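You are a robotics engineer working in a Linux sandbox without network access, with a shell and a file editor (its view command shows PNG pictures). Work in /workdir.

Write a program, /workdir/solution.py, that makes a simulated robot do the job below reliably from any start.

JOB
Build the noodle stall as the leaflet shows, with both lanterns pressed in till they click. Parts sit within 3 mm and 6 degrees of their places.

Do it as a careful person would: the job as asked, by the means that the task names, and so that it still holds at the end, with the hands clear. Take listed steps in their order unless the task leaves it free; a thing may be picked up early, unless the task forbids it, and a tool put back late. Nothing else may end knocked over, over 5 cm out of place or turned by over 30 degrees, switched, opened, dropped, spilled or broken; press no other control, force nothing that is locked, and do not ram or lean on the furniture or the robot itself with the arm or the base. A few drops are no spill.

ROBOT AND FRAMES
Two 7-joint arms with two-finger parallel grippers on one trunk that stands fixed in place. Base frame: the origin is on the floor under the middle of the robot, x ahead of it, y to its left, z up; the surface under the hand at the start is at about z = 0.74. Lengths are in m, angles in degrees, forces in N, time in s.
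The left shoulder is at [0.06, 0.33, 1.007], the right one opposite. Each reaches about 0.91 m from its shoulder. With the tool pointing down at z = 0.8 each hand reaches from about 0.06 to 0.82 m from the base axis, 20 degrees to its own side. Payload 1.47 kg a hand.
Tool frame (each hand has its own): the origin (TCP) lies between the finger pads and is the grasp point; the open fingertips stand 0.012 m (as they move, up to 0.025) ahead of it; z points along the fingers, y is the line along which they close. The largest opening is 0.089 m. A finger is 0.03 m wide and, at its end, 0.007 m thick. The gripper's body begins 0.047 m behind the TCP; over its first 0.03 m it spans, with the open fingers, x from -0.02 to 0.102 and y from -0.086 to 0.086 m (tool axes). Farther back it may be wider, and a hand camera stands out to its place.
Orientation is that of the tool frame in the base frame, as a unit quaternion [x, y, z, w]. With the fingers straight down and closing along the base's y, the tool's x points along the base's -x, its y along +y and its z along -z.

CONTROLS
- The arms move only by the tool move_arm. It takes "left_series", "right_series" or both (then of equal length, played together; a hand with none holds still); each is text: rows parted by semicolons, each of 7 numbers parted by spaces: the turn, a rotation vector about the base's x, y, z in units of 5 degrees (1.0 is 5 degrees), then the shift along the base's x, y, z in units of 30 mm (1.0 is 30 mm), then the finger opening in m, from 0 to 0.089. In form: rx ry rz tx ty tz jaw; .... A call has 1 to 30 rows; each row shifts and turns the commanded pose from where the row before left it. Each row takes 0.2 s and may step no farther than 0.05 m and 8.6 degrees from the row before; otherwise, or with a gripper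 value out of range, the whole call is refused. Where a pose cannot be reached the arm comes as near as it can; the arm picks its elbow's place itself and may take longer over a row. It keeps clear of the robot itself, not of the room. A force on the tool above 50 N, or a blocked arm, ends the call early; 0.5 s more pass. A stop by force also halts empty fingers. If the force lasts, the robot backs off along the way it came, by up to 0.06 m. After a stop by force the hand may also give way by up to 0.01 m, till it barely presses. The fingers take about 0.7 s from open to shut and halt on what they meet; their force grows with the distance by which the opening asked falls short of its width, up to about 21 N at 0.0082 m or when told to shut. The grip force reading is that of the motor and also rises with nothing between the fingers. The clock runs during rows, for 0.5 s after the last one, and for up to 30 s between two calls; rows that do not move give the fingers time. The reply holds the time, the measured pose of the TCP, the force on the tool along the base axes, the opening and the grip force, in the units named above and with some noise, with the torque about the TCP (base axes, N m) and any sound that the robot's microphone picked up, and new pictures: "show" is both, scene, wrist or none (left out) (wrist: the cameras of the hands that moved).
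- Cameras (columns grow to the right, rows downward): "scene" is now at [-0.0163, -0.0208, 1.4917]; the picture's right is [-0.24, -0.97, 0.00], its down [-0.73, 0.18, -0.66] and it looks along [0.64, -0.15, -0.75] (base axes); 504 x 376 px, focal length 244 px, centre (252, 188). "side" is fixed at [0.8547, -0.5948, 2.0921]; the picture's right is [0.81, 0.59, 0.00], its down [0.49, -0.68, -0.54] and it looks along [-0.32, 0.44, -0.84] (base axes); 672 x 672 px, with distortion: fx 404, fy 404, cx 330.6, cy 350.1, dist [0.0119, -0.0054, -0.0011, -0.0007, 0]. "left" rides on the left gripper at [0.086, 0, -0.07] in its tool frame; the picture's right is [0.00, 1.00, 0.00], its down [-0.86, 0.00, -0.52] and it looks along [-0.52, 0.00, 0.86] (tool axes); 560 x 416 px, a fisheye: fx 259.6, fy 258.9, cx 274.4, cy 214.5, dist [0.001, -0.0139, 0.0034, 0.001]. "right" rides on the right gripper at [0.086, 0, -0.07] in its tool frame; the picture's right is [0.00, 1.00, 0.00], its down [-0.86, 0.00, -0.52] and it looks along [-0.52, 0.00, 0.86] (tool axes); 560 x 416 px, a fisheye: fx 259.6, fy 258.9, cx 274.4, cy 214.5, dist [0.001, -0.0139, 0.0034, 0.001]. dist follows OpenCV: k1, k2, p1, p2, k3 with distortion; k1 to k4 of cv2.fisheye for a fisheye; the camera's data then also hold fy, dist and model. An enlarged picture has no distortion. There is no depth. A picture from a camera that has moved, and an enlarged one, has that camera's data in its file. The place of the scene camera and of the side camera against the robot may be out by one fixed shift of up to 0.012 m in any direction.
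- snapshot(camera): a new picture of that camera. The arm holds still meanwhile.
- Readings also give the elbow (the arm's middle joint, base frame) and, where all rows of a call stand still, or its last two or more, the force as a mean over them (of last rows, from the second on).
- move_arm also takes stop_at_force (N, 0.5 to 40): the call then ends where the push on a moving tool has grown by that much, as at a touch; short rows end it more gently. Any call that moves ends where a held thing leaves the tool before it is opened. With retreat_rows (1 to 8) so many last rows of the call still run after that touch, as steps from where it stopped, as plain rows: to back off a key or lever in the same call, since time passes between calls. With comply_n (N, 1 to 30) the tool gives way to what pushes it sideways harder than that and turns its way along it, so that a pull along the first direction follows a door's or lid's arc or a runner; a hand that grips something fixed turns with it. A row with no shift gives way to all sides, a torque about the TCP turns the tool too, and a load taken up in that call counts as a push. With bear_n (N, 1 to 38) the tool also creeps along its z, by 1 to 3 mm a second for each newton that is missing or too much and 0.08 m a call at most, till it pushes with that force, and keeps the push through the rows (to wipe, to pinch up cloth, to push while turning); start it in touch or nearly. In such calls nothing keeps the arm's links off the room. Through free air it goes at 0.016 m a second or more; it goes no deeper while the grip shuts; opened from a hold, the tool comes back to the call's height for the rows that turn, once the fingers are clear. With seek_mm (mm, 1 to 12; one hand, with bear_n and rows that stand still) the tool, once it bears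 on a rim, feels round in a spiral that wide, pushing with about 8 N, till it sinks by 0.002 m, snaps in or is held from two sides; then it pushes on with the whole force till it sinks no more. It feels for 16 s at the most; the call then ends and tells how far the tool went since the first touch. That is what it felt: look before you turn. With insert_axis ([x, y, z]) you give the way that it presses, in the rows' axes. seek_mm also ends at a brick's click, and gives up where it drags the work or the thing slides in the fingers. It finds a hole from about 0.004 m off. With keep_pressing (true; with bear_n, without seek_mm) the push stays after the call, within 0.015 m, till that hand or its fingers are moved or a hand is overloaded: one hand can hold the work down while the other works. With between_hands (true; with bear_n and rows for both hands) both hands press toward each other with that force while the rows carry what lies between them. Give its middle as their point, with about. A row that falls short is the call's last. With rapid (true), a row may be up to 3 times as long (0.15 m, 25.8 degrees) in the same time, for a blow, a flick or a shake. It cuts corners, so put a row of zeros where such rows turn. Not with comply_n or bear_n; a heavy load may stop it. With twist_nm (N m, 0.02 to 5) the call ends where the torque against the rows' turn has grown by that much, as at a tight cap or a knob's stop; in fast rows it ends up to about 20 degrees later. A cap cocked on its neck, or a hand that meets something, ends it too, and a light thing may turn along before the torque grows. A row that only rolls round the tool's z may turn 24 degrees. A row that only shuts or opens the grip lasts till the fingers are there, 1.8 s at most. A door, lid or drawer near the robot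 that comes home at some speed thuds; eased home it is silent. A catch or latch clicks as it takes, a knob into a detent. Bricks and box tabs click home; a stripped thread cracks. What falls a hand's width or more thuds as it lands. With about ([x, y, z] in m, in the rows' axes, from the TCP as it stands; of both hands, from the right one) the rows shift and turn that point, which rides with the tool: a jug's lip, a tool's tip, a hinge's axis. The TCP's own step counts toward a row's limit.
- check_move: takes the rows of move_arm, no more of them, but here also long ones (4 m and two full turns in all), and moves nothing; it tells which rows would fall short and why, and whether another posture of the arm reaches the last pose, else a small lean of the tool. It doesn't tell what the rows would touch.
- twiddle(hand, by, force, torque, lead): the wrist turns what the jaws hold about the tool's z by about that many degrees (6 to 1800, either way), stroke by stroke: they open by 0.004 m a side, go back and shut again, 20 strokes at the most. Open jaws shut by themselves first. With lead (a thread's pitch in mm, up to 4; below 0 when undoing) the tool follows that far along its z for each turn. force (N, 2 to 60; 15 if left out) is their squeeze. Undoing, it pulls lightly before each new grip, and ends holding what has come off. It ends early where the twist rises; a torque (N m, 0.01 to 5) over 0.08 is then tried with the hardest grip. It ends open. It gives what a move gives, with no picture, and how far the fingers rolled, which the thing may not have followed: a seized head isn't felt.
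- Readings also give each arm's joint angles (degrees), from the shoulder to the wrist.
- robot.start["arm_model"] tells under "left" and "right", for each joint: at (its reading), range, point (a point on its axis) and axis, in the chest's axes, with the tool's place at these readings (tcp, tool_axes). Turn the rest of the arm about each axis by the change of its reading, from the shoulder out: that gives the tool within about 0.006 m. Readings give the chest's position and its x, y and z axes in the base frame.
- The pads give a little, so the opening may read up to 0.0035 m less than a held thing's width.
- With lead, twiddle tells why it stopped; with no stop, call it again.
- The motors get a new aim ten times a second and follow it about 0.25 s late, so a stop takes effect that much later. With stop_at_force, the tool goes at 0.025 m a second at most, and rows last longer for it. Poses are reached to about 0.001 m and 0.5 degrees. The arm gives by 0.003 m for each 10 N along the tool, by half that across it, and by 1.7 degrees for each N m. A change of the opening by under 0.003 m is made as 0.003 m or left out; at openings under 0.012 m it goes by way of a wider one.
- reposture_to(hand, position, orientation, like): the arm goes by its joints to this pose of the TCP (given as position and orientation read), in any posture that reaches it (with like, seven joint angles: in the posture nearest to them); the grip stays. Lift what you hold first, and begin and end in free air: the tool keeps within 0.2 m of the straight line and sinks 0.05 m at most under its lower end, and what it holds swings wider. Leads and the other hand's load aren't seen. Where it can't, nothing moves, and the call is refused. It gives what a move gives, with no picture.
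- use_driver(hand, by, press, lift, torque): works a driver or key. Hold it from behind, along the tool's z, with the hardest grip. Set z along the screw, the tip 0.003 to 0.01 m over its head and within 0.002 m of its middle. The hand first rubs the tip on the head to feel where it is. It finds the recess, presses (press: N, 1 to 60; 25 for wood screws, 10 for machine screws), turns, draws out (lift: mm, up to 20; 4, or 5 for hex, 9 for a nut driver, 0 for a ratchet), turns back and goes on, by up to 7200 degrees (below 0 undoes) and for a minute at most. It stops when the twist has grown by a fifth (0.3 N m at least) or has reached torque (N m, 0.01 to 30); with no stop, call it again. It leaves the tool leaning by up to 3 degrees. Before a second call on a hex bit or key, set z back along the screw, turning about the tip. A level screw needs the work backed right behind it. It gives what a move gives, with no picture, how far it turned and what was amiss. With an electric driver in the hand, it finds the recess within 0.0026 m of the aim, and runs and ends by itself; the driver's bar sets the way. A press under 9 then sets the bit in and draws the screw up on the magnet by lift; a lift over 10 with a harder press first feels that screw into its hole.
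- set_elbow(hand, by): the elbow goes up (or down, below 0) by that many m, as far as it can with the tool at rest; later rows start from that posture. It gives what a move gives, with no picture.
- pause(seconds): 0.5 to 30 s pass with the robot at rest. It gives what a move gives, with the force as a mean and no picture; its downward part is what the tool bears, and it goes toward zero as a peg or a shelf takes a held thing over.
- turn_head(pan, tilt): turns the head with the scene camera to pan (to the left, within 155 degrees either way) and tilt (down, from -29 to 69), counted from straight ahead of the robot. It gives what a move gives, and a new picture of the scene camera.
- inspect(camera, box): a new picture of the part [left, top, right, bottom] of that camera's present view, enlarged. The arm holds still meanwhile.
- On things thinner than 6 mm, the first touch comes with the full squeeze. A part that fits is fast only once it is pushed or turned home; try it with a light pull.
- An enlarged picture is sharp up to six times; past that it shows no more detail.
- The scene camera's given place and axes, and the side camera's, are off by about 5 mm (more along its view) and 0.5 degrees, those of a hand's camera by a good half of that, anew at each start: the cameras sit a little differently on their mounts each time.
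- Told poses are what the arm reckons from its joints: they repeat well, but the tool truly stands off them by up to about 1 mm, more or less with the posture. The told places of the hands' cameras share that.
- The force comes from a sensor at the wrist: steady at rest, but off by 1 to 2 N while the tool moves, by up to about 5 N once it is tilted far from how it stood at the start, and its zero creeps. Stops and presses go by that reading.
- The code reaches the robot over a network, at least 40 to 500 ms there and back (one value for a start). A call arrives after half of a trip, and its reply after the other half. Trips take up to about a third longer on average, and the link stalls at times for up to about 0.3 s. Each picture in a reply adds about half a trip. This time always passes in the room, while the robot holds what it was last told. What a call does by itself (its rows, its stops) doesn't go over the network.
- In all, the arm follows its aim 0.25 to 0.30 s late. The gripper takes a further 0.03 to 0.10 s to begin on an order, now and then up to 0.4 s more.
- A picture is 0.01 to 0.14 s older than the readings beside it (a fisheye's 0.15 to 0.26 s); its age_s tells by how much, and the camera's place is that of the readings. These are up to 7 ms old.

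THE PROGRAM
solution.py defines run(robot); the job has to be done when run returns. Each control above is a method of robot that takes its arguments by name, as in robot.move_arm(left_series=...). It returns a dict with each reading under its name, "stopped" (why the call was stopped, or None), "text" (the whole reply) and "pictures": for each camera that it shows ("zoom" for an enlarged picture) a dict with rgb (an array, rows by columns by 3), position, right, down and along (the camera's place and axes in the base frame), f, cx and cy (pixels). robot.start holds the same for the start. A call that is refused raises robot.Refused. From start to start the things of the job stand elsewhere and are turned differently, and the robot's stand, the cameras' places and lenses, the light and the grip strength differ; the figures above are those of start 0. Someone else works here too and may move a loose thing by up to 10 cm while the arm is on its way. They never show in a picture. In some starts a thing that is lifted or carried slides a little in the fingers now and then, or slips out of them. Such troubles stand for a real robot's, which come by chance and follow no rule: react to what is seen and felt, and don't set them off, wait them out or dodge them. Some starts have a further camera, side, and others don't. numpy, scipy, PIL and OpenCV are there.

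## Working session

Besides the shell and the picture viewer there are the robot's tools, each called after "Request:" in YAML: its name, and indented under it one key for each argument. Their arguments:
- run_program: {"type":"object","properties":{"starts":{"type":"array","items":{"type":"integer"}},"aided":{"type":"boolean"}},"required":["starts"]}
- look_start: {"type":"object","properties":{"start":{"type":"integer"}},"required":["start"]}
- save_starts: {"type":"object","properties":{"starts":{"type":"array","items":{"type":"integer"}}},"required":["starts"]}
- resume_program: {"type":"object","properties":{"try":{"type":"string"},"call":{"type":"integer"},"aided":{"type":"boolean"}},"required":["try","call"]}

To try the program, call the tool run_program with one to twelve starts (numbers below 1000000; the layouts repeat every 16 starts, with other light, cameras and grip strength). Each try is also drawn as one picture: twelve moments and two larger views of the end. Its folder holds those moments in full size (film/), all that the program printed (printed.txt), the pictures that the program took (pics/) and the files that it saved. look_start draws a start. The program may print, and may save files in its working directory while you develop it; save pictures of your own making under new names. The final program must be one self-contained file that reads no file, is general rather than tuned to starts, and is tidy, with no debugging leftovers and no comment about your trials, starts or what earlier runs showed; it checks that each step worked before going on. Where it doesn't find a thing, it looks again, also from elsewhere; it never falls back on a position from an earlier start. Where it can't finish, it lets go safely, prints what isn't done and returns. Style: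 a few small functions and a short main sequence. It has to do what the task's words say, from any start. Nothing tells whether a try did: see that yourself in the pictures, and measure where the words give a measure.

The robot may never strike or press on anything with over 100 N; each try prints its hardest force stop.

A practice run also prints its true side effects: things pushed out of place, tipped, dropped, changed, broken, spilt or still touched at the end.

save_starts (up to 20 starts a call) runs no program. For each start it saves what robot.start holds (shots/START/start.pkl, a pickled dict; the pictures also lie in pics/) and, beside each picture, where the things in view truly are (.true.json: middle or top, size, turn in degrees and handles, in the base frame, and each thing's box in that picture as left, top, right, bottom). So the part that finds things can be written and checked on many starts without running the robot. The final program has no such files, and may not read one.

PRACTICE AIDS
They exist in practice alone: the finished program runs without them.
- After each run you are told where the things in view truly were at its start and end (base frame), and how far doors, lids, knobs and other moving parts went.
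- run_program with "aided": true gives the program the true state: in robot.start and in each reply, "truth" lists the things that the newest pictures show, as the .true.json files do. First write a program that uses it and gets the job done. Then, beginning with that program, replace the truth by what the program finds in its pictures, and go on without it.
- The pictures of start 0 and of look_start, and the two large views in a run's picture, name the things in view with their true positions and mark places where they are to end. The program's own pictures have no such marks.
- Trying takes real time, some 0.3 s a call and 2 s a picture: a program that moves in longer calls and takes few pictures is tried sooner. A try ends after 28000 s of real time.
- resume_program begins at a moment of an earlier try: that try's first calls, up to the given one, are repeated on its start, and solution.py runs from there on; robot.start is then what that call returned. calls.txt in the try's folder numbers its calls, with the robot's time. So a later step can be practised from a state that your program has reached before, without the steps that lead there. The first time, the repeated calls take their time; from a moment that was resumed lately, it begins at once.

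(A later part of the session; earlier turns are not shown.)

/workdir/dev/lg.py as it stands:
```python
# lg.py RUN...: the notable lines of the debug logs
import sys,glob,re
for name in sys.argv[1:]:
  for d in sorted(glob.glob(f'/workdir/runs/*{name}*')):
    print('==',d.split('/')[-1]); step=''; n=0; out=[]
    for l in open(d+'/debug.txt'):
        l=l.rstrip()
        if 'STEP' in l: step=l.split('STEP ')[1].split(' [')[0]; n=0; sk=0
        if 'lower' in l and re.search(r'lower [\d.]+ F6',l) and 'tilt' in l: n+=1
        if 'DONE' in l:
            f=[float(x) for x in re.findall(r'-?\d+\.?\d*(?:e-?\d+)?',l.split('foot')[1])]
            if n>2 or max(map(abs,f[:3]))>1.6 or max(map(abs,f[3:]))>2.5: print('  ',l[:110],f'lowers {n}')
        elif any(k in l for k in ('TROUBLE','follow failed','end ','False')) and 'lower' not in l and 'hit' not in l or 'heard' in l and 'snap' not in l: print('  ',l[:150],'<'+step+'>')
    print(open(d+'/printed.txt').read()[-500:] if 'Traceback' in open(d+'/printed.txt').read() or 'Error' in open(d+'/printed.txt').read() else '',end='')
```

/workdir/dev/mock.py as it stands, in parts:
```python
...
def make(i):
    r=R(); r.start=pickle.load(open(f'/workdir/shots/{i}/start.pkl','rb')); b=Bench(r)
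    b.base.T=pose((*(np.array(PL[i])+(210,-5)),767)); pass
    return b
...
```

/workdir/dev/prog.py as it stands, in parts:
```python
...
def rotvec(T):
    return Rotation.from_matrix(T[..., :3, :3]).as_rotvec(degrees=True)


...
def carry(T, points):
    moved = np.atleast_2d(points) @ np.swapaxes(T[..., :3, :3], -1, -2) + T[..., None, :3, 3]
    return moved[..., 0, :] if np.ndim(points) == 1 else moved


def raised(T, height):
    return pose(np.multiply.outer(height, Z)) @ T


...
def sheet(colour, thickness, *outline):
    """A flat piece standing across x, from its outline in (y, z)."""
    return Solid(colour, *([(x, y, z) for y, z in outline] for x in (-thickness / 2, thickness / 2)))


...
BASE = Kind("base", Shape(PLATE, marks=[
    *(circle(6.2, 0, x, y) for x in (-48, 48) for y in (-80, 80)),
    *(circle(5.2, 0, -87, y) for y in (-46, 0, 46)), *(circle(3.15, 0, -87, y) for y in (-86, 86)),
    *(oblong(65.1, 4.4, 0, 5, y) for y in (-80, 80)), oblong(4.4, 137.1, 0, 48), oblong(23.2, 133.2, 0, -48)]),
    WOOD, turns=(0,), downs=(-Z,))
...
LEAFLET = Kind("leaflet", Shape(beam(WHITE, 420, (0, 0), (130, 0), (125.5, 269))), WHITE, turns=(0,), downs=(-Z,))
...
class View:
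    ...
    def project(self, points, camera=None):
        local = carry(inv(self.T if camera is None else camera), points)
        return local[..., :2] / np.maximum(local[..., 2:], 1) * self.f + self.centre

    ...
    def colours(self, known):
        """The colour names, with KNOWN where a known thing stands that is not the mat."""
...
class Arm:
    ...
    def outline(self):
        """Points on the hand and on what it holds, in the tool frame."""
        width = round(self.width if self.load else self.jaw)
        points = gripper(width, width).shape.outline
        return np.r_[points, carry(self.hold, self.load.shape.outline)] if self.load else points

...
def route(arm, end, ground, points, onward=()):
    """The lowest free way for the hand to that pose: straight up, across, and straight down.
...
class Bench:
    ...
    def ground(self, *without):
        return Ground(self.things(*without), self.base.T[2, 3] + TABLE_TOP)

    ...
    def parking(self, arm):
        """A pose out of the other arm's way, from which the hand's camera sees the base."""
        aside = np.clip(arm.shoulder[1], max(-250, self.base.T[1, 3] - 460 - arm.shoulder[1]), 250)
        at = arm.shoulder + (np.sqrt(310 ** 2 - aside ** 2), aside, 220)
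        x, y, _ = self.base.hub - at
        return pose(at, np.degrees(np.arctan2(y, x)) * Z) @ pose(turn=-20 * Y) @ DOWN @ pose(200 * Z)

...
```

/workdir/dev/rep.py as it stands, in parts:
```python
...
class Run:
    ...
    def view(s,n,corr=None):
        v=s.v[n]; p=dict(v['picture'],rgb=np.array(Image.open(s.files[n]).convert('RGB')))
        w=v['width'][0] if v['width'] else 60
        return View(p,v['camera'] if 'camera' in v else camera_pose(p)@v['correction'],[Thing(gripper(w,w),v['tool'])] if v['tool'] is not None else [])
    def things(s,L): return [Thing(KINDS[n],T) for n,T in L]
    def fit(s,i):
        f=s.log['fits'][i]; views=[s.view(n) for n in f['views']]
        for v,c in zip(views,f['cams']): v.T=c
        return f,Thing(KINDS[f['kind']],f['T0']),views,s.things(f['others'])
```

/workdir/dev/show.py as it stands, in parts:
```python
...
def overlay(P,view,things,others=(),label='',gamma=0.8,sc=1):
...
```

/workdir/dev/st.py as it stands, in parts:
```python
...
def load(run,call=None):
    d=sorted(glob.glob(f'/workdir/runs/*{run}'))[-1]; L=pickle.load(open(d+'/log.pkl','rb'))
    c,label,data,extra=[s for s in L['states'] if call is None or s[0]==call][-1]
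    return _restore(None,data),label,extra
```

View /workdir/runs/023_start16/film.png

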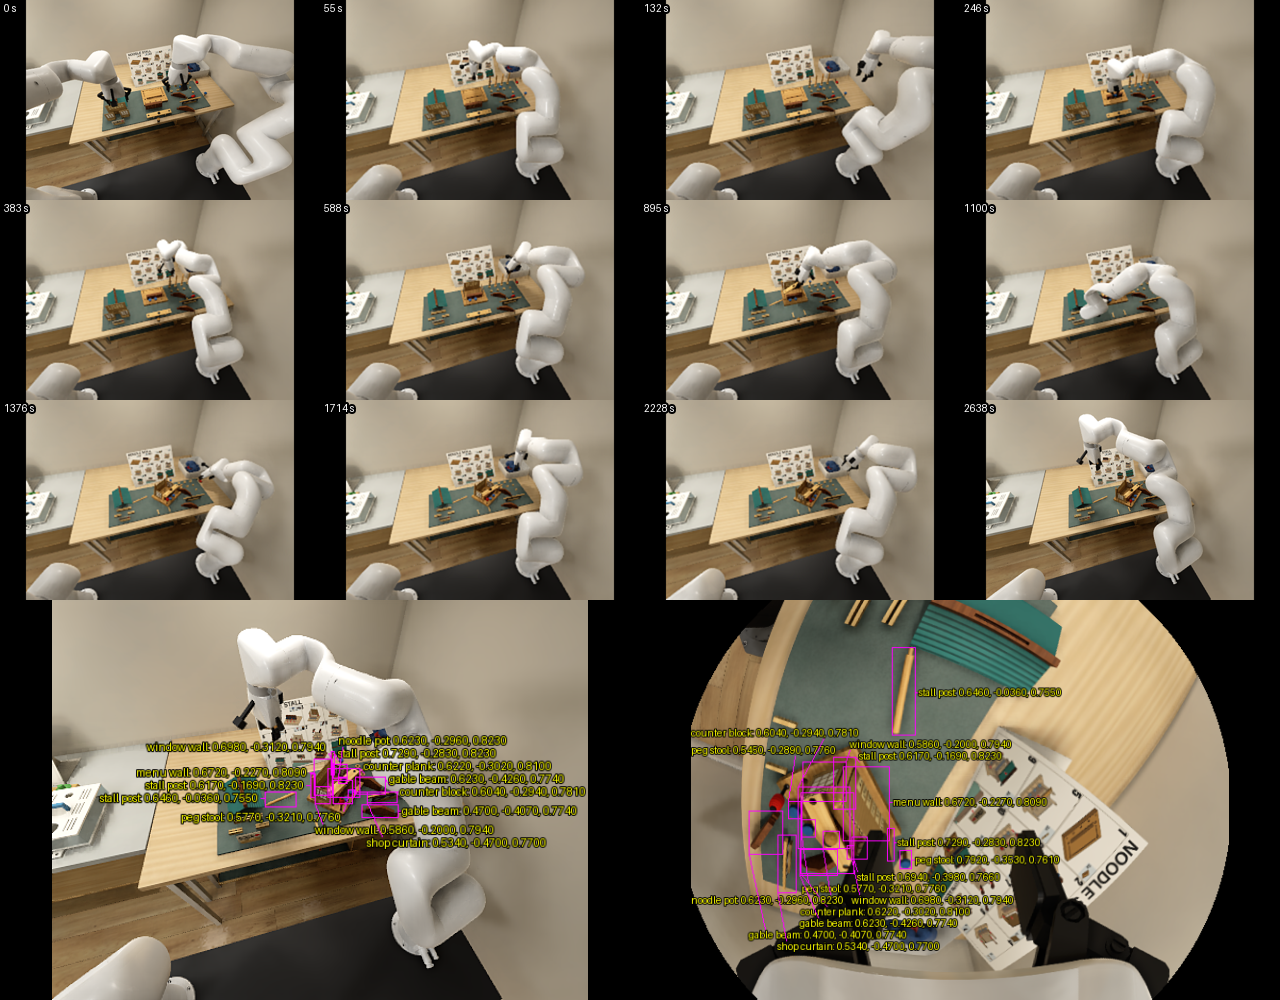

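```bash
cd /workdir/dev; python3 lg.py 023_start17 023_start19 | grep DONE; grep -v "^left_" ../runs/023_start19/debug.txt | grep -v "no reach" | awk '/STEP curtain/{f=1} f' | head -24 | cut -c1-230; cat > t17.py <<'E'
from mock import *
b=make(2); arm=b.arms[0]
class Rb:
    Refused=Exception
    def check_move(s,**k):
        r=np.array([[float(x) for x in l.split()] for l in list(k.values())[0].split(';')]); print(len(r),(norm(r[:,:3],axis=1)*5).sum().round(),(norm(r[:,3:6],axis=1)*30).sum().round(),r[0]); return dict(text='short')
arm.robot=Rb(); arm.aim=raised(arm.aim,0); route(arm,b.parking(arm),b.ground(),arm.outline())
E
python3 t17.py | head -3; grep -n "Refus\|refus" ../runs/023_start18/*.txt | head -3
```

```text
   [558|347]   DONE window wall foot [-0.36  0.17  0.05] rot [-0.14  0.4   0.36] lowers 3
   [992|665]   DONE lantern foot [-0.04  0.4   0.79] rot [ 0.14  0.02 -0.1 ] lowers 3
   [1409|918]   DONE roof foot [ 0.95  0.25 -0.18] rot [-0.04  0.06  0.22] lowers 3
[1216|811] STEP curtain [-60.   0.  88.] tilt 0.0 yaw 0.0
[1222|813]       off by [ 4.32 -2.99 -0.48] [-11.5, -22.2, 12.7, 160.0, 6.9, 42.3, 86.2]
[1222|814]   fit#311 curtain [287] 0.73 moved [ 0.7 -0.7 -0.2] [-0.9  0.6  1.1]
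[1230|819]     shut right 6.5 [-158.  -269.6   34.6] tilt 1.0 yaw -88.9 roll 88 f [ 7.   0.9 -0.2]
[1237|822]       off by [-5.75  2.08  0.14] [-0.6, 3.1, 35.8, 112.2, -2.2, 64.8, 127.3]
[1237|822]       joints right [ -1.   3.  36. 112.  -2.  65. 127.]
[1237|826]   fit#315 curtain [288, 289, 290, 291] 0.59 moved [-2.3  1.   3.1] [1.  2.9 0.1]
[1237|826]   fit#316 curtain [288, 289, 290, 291] 0.56 moved [0.1 0.1 1.9] [-1.6  0.1  0.1]
[1237|826]   fit#317 gable beam [288, 289, 290, 291] 0.75 moved [ 0.5 -0.2  0.3] [ 0.3  0.5 -0.1]
[1237|826]   sight foot [-9.46  2.52 74.72] rot [-0.23  2.94  0.19] | seat [0.32 0.26 0.28]
[1242|828]     lower 49.4 F6: went 46.4 hit False f [-0.1 -0.1  4.2] [-59.3   0.3 115.8] tilt 0.7 yaw 0.1
[1242|832]   fit#322 curtain [292, 293, 294, 295] 0.60 moved [-0.3 -0.   0.9] [ 0.1  0.  -0.1]
[1242|832]   fit#323 curtain [292, 293, 294, 295] 0.59 moved [-0.  0. -0.] [0. 0. 0.]
[1242|832]   fit#324 gable beam [292, 293, 294, 295] 0.63 moved [-0.8  1.   0.2] [ 1.  -0.1  1.6]
[1242|832]   fit#325 gable beam [292, 293, 294, 295] 0.82 moved [-0.4  0.6  0.2] [-1.2  0.   0.1]
[1242|832]   sight foot [ 0.83 -0.43 28.63] rot [-0.53 -0.06  0.07] | seat [-0.27  0.93  0.46]
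[1245|833]     follow failed right want [-54.2   0.4 150.7] tilt 3.8 yaw -90.1 at [-51.4   2.9 162.2] tilt 4.7 yaw -90.1 [0.6, 5.5, 35.2, 118.9, -7.5, 53.3, 131.0] [-0.1  0.6 16.4]
[1245|833]   TROUBLE the right arm did not get through
[1248|834]     follow failed right want [-51.4   2.8 207.9] tilt 4.7 yaw -90.1 at [-54.    0.8 196.7] tilt 3.7 yaw -90.1 [0.2, 2.6, 34.9, 115.7, -4.0, 59.2, 128.2] [ 0.1  0.  -0.3]
[1252|836]       off by [ 6.17 -1.61 -0.04] [-10.9, -19.0, 13.3, 163.1, 5.6, 32.5, 87.2]
[1252|836]       joints right [-11. -19.  13. 163.   6.  32.  87.]
[1255|838]     lower 21.1 F6: went 20.7 hit False f [2.3 0.5 1.6] [-155.2 -272.9  -10.8] tilt 1.7 yaw 1.0
[1257|839]     lower 12.0 F4: went 0.1 hit True f [ 1.8 -0.1  1.5] [-155.2 -273.   -10.9] tilt 1.7 yaw 1.0
[1262|843]   TROUBLE no free place to look from
18 303.0 212.0 [-0.   0.  -0.   0.   0.   0.   0.1]
21 304.0 212.0 [-0.   0.  -0.   0.   0.   0.   0.1]
18 303.0 260.0 [-0.   0.  -0.   0.   0.   0.   0.1]
```

```bash
cd /workdir/dev; cat fits.py; python3 fits.py 023_start19 323
```

```text
# fits.py RUN cols i j k ...: overlays of the last view of these fits (append v for all views, z for a crop on the part)
from rep import *
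r=Run(sys.argv[1]); ims=[]
for a in sys.argv[3:]:
    f,t,views,others=r.fit(int(re.sub(r'\D','',a))); t.T=f['T']
    for v in (views if 'v' in a else views[-1:]):
        im=overlay(P,v,[t]+[o for o in others if o.kind is BASE and 'b' in a],others+[t],f"{a} {f['kind']} {f['r']:.2f}",gamma=0.6)
        ims.append(im)
sheet(ims,int(sys.argv[2]),sc=float(__import__('os').environ.get('SC',1)))Traceback (most recent call last):
  File "/workdir/dev/fits.py", line 9, in <module>
    sheet(ims,int(sys.argv[2]),sc=float(__import__('os').environ.get('SC',1)))
    ~~~~~^^^^^^^^^^^^^^^^^^^^^^^^^^^^^^^^^^^^^^^^^^^^^^^^^^^^^^^^^^^^^^^^^^^^^
  File "/workdir/dev/show.py", line 5, in sheet
    h=max(i.shape[0] for i in ims); w=max(i.shape[1] for i in ims)
ValueError: max() iterable argument is empty
```

```bash
cd /workdir/dev; python3 fits.py 023_start19 2 323v
```

```text
(no output)
```

View /workdir/v.png

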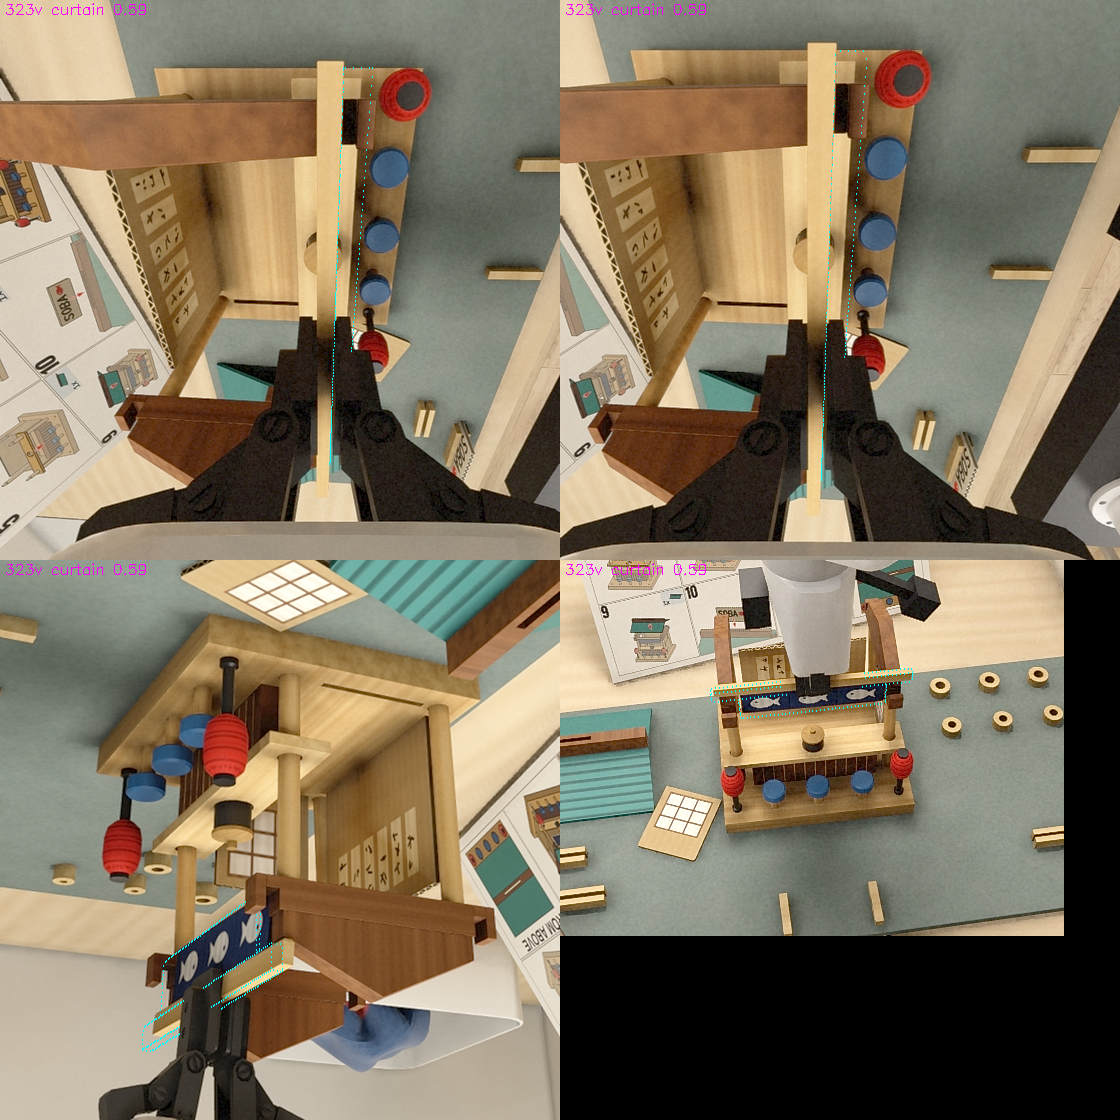

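```bash
cd /workdir/dev; for s in 16 17; do grep -v "^left_" ../runs/023_start$s/debug.txt | grep -v "no reach" | awk '/STEP window/{f=1} /STEP post/{f=0} f' | grep -E "sight|lower|press|seek|DONE|shut|off by" | cut -c1-150; echo; done; cat > t17.py <<'E'
from rep import *
r=Run('023_start16'); f,t,views,others=r.fit(55); t.T=f['T']
L=[o for o in others if o.kind is LEAFLET][0]; B=[o for o in others if o.kind is BASE][0]; print((inv(B.T)@L.T)[:3,3],rotvec(L.T))
v=r.view(1); vs=[r.view(n) for n in r.log['finds'][0]['views']]
print(inv(B.T)@r.v[63]['tool'])
sheet([overlay(P,x,[L,t],[],'') for x in (v,vs[3],views[0],vs[2])],2,sc=0.9)
E
python3 t17.py
```

```text
[457|281]     shut right 4.2 [-163.2  250.3   59.6] tilt 0.1 yaw 89.4 roll -34 f [-0.3  0.1  1.2]
[464|288]   sight foot [  0.94  -0.63 101.4 ] rot [-0.32 -0.19 -0.59] | seat 
[470|290]     lower 75.0 F6: went 75.0 hit False f [-0.3 -0.1  0.3] [  4.2 -79.2  14.2] tilt 0.3 yaw -90.6
[470|294]   sight foot [ 0.22  0.23 26.36] rot [-0.66 -0.46 -0.61] | seat 
[477|299]     lower 21.0 F6: went 4.0 hit True f [-1.  -0.1  1.4] [  4.9 -79.2   0.9] tilt 0.3 yaw -90.2
[483|303]     press (7,) went [-1.1 -0.7 -0.2] f [-0.8 -0.4  1. ] [  4.1 -79.6   0.7] tilt 0.4 yaw -90.2
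[488|304]     seek (3, 6) went [  0.1   -1.41 -12.4 ] f [-1.2 -0.2  0.7] [  4.8 -81.1 -11.7] tilt 0.5 yaw -90.4
[488|308]   sight foot [-1.84  0.43 -1.4 ] rot [ 1.   -0.36 -0.57] | seat 
[490|313]   sight foot [ 0.3  -0.46 19.78] rot [ 0.75 -0.08 -0.18] | seat 
[497|315]     lower 21.0 F6: went 16.9 hit True f [-1.1  0.   1. ] [  4.8 -80.2 -11.6] tilt 0.2 yaw -90.2
[497|319]   sight foot [-2.25  0.27 -1.08] rot [ 0.45 -0.29 -0.33] | seat 
[500|324]   sight foot [ 1.36  0.19 19.83] rot [-0.01 -0.78 -0.61] | seat 
[510|329]     lower 21.0 F6: went 17.3 hit True f [-1.3 -0.4  1.1] [  5.9 -80.4 -12. ] tilt 0.6 yaw -90.1
[510|333]   sight foot [-2.7   0.13 -1.2 ] rot [0.43 0.87 0.26] | seat 
[517|341]   DONE window wall foot [-2.52  0.09 -1.13] rot [-0.07  0.71  0.24]
[523|343]       off by [-2.46 -1.42  0.99] [28.0, 46.4, 29.2, 72.7, -16.1, 57.8, -34.2]
[531|349]     shut right 4.2 [-164.6  345.7   57.6] tilt 11.4 yaw 90.4 roll -35 f [-1.   0.1  0.8]
[538|356]   sight foot [ -0.71  -0.25 122.17] rot [0.09 2.25 0.3 ] | seat 
[545|358]     lower 95.4 F6: went 96.4 hit False f [-1.2 -0.3  0.4] [ 6.3 80.6 13.4] tilt 0.2 yaw -90.1
[545|362]   sight foot [ 4.8   0.22 25.45] rot [-0.38 -0.93 -0.45] | seat 
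[548|364]       off by [ 1.62  0.76 -1.32] [19.4, 37.9, 5.1, 86.4, -10.0, 46.1, 29.6]
[553|367]     lower 21.0 F6: went 4.9 hit True f [-1.4 -0.1  0.9] [ 5.3 81.6  0.1] tilt 0.5 yaw -90.0
[558|371]     press (7,) went [-1.8  -0.61  0.  ] f [-1.2 -0.2  1.1] [ 3.7 80.7  0.1] tilt 0.4 yaw -89.9
[563|372]     seek (3, 6) went [  1.29  -2.1  -11.9 ] f [-0.7  0.6  1.2] [  5.2  79.5 -11.8] tilt 1.0 yaw -90.4
[563|376]   sight foot [ 0.81  0.24 -0.17] rot [ 1.45 -1.55 -0.15] | seat 
[570|384]   DONE window wall foot [0.5  0.38 0.1 ] rot [ 2.04 -1.07  0.34]

[502|258]     shut right 3.8 [-162.7  249.5   59. ] tilt 1.0 yaw 90.0 roll -21 f [-0.1  1.2  0.7]
[510|265]   sight foot [  3.29  -1.   123.  ] rot [-0.04 -0.99  0.09] | seat 
[520|267]     lower 96.2 F6: went 95.6 hit False f [-0.1  0.8  0.5] [  5.2 -80.   15.2] tilt 0.2 yaw -89.9
[520|271]   sight foot [-0.16  0.09 27.  ] rot [ 0.09  0.17 -0.29] | seat 
[529|273]     lower 21.0 F6: went 16.6 hit True f [0.1 1.  1. ] [  5.4 -80.1 -11.8] tilt 0.1 yaw -89.8
[529|277]   sight foot [0.13 0.04 0.08] rot [0.27 0.01 0.57] | seat 
[538|285]   DONE window wall foot [-0.06  0.07 -0.04] rot [0.04 0.09 0.38]
[563|295]     shut left 3.8 [-163.4  349.7   59.5] tilt 1.2 yaw 90.2 roll -96 f [ 0.1 -0.1 -0.1]
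[571|302]   sight foot [  0.63  -1.26 122.82] rot [-0.32  1.15  0.69] | seat 
[580|304]     lower 96.0 F6: went 96.5 hit False f [ 0.1  0.  -0.1] [ 5.4 80.1 14.7] tilt 0.1 yaw -89.8
[580|308]   sight foot [ 0.4  -0.39 26.89] rot [ 0.17 -0.34  0.14] | seat 
[591|311]     lower 21.0 F6: went 16.8 hit True f [ 0.3 -0.1  0.3] [  5.4  79.5 -11.6] tilt 0.3 yaw -89.9
[591|315]   sight foot [ 0.23 -0.45 -0.06] rot [-0.31  0.17  0.1 ] | seat 
[600|323]   DONE window wall foot [ 0.24  0.13 -0.14] rot [0.08 0.08 0.07]

[155.08 -69.51 -26.97] [0.01 0.04 6.98]
[[  -0.31    0.95    0.06  102.86]
 [   0.93    0.32   -0.18 -178.4 ]
 [  -0.19    0.     -0.98  153.62]
 [   0.      0.      0.      1.  ]]
```

View /workdir/v.png

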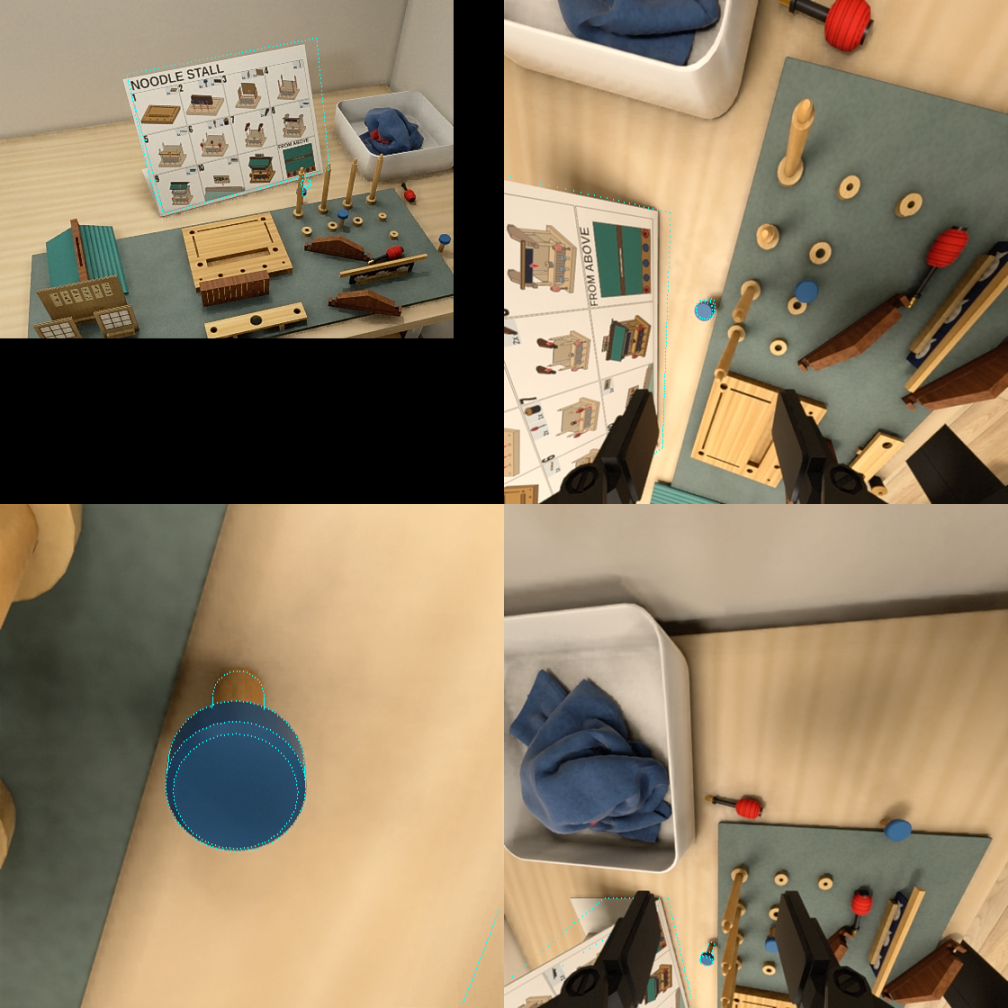

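```bash
cd /workdir/dev; cat > t17.py <<'E'
from rep import *
r=Run('023_start16'); ims=[]
for i in range(215,300):
    f=r.log['fits'][i]
    if f['kind']=='post':
        B=dict(f['others'])['base']; print(i,f['views'],round(f['r'],2),carry(inv(B)@f['T'],(0,0,124)).round(1),carry(inv(B)@f['T'],(0,0,0)).round(1))
for i in (229,230):
    f,t,views,others=r.fit(i); t.T=f['T']
    for v in views[1:]:
        im=overlay(P,v,[t],others+[t],str(i),gamma=0.7,sc=2); x,y=(v.project(carry(t.T,(0,0,110)))*2).astype(int)
        im=np.pad(im,((200,200),(200,200),(0,0))); x=np.clip(x,0,im.shape[1]-400); y=np.clip(y,0,im.shape[0]-400); ims.append(im[y:y+400,x:x+400])
sheet(ims,3)
E
python3 t17.py
```

```text
217 [198, 199, 200, 201] 0.77 [-47.7 -79.  112.1] [-47.4 -79.6 -11.9]
218 [198, 199, 200, 201] 0.76 [-47.7 -79.  112.1] [-47.4 -79.6 -11.9]
222 [202, 203, 204, 205] 0.83 [-47.9 -79.6 113. ] [-47.4 -79.7 -11. ]
229 [207, 208, 209, 210] 0.86 [-48.6 -77.4 112.5] [-49.  -76.6 -11.5]
230 [207, 208, 209, 210] 0.86 [-48.2  80.4 112.5] [-48.5  80.2 -11.5]
236 [211, 212, 213, 214] 0.91 [-49.  -76.9 112.4] [-49.4 -76.4 -11.6]
237 [211, 212, 213, 214] 0.8 [-48.2  80.4 112.5] [-48.5  80.3 -11.5]
243 [215, 216, 217, 218] 0.82 [-49.6 -76.6 112.3] [-48.4 -75.7 -11.7]
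244 [215, 216, 217, 218] 0.73 [-47.7  78.9 112.7] [-48.4  77.4 -11.2]
250 [219, 220, 221, 222] 0.78 [-49.  -78.2 112.2] [-47.4 -79.  -11.8]
251 [219, 220, 221, 222] 0.53 [-47.4  78.2 112.7] [-47.5  76.8 -11.3]
259 [223, 224, 225, 226] 0.45 [-48.9 -78.9 112.1] [-47.4 -79.1 -11.9]
260 [223, 224, 225, 226] 0.38 [-47.4  77.8 112.8] [-46.6  77.  -11.2]
276 [233, 234, 235, 236] 0.29 [-47.8 -78.5 112.3] [-45.1 -79.5 -11.7]
277 [233, 234, 235, 236] 0.56 [-47.1  77.7 112.8] [-46.9  77.1 -11.2]
283 [237, 238, 239, 240] 0.58 [-47.1  77.5 112.9] [-46.7  77.2 -11.1]
284 [237, 238, 239, 240] 0.33 [-48.  -78.7 112.2] [-45.1 -79.8 -11.7]
290 [241, 242, 243, 244] 0.56 [-47.1  77.4 112.9] [-46.6  77.3 -11.1]
291 [241, 242, 243, 244] 0.33 [-48.  -78.6 112.3] [-45.2 -79.7 -11.7]
297 [245, 246, 247, 248] 0.53 [-47.   77.3 112.9] [-46.3  77.  -11.1]
298 [245, 246, 247, 248] 0.25 [-48.3 -78.9 112.5] [-46.8 -80.1 -11.5]
```

View /workdir/v.png

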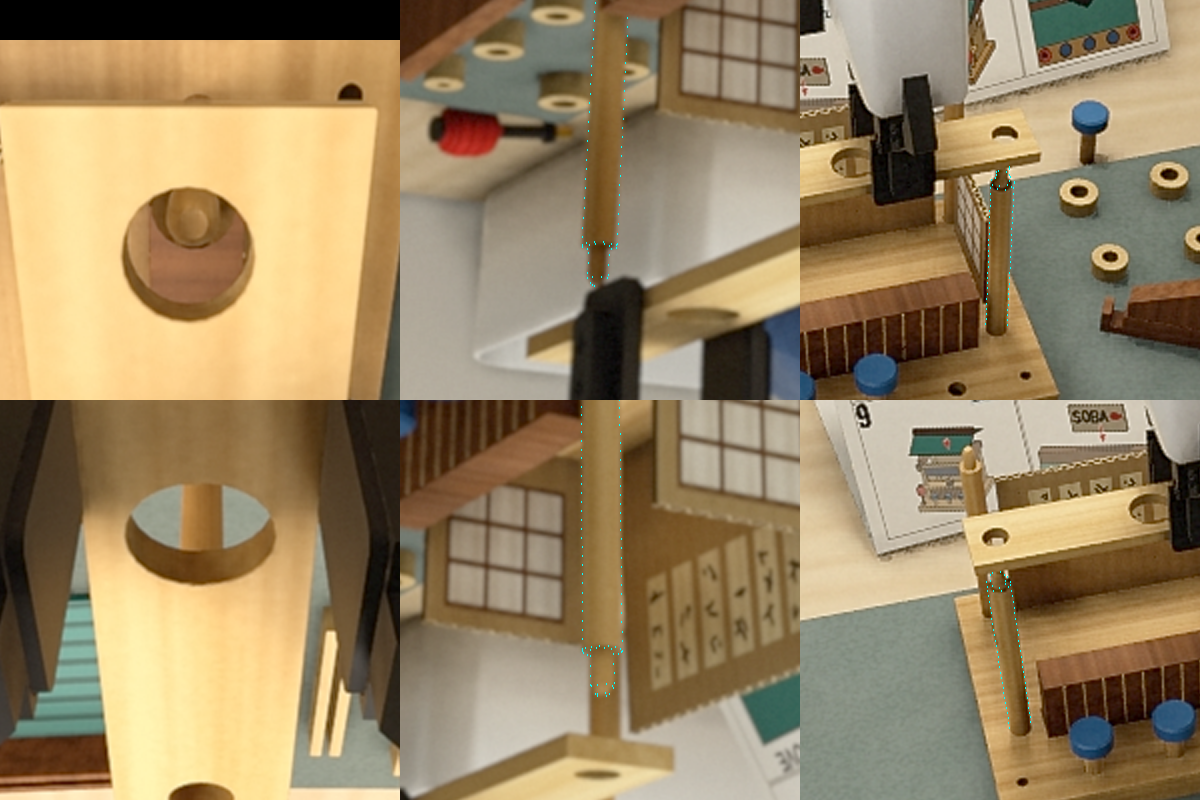

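```bash
cd /workdir/dev; cat ../runs/0{16,17,18,20,22,23}_*/debug.txt | grep "off by" | python3 -c "
import sys,re,numpy as np
R=[[float(x) for x in re.findall(r'-?\d+\.?\d*',l.split('off by')[1])] for l in sys.stdin]; R=np.array([r for r in R if len(r)==10]); n=np.linalg.norm(R[:,:3],axis=1)
print(len(R)); 
for r,d in zip(R[n>3.3],n[n>3.3]): print(round(d,1),r[3:].round())
print(R[:,6].max(),np.sort(R[:,6])[-12:])
" | awk 'NR<40'; python3 -c "
import pickle; s=pickle.load(open('/workdir/shots/0/start.pkl','rb')); print(s['arm_model']['right']['range'])"
```

```text
162
6.8 [-132.  -42.  147.   64.   22.   79.   17.]
4.0 [-154.   54.  135.  137.  -18.   78.  119.]
4.1 [-154.   54.  135.  137.  -18.   78.  119.]
3.8 [-1. 24.  9. 99. 25. 58. 84.]
3.6 [ 10.  -4.  15. 127.  11.  48. -41.]
3.6 [  37.   65.   41.   53.  -60.   68. -101.]
4.0 [ 47.  52.  25.  88. -78. 103. -35.]
4.0 [ 47.  53.  25.  88. -78. 103. -36.]
3.8 [ 47.  52.  25.  88. -78. 103. -36.]
3.7 [ 47.  52.  25.  88. -78. 103. -36.]
4.0 [ 48.  54.  25.  84. -76. 104. -37.]
3.7 [ 48.  53.  25.  87. -77. 102. -36.]
3.3 [ 36.  35.  24.  97. -29.  50. -96.]
3.5 [ 29.  47.  19.  63.  -7.  48. -17.]
4.2 [ -0.  23.  18.  96.  21.  57. -85.]
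5.3 [  8. -41. -18. 160.  14.  51. -74.]
3.3 [-30. -34. -20. 134.   7.  86.  67.]
3.4 [  5.  14.   1. 110.  -1.  57. -53.]
4.5 [ 25.  32.  15.  71.  -8.  78. -49.]
5.9 [ -1.  12.  -1. 112.   0.  56. -62.]
7.1 [ 22.  16.  21. 103.  -7.  62. -59.]
9.0 [ -6.  15.  -2. 108.   1.  57. -52.]
5.4 [ 11.  -3.  14. 121.   1.  62. -50.]
3.8 [ 24.  -8.  22. 153.  21.  28. -61.]
6.7 [-14. -24.   4. 164.  -5.  49. -21.]
6.7 [ 16.  19.  22. 109. -12.  63. -15.]
8.0 [ -20.   16.    5.  121.   -7.   40. -133.]
3.9 [ 35.  13.  28. 127. -73.  58. -50.]
6.4 [ -0.  15.   0. 104. -28.  64. 104.]
4.3 [  0.  -8.   1. 151. -31.  45. 123.]
3.5 [-16. -35. -18. 137.  10.  80.  83.]
5.1 [ -3.  -2.  10. 142.  -0.  39.  99.]
7.0 [ 17.  23.  25.  91. -11.  68.  46.]
7.2 [  8. -26.  11. 164.  -7.  46. -61.]
4.9 [  4.   6.  20. 112.  -2.  62.  25.]
5.3 [-12. -22.  13. 160.   7.  42.  86.]
6.1 [ -1.   3.  36. 112.  -2.  65. 127.]
6.4 [-11. -19.  13. 163.   6.  32.  87.]
[[-175.0, 175.0], [-116.0, 118.0], [-175.0, 175.0], [-3.0, 181.0], [-175.0, 175.0], [-95.0, 178.0], [-175.0, 175.0]]
```

```bash
cd /workdir/dev; cat > t17.py <<'E'
from rep import *
r=Run('023_start19'); ims=[]
for n in (90,91,92):
    v=r.view(n); o=r.things(r.log['finds'][10]['others']); ims+=[v.rgb.astype(np.uint8),LUT[v.colours(o)]]
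sheet(ims,2,sc=0.8)
E
python3 t17.py; tail -8 ../runs/016_start5/debug.txt | cut -c1-200; ls ../runs/016_start5/film | tail -4
```

```text
[339|179]   DONE stool foot [ 0.92 -0.04  0.02] rot [ 0.09 -0.44 -0.12]
[339|179] STEP menu wall [ 48.   0. -12.] tilt 0.0 yaw 0.0
[348|182]   fit#65 menu wall [72] 0.77 moved [-0.2 -0.8 -0.1] [-1.3  1.  -0.2]
[356|187]     shut right 4.0 [-114.6  299.    89. ] tilt 1.5 yaw 89.8 roll -24 f [-0.2  0.   0.7]
[361|189]     ! the held thing left the tool; the commanded pose is now the measured one | 
[361|189]     follow failed right want [ 48.4  -0.4 122.1] tilt 0.3 yaw 90.0 at [-30.3 143.7 159.2] tilt 0.5 yaw 89.8 [1.2, 3.3, 34.0, 120.5, -2.4, 57.4, -53.2] [-0.8 -0.3  0.7]
[361|189]   TROUBLE the right arm did not get through
[361|189] end 298s real
08_233s.png
09_274s.png
10_322s.png
11_361s.png
```

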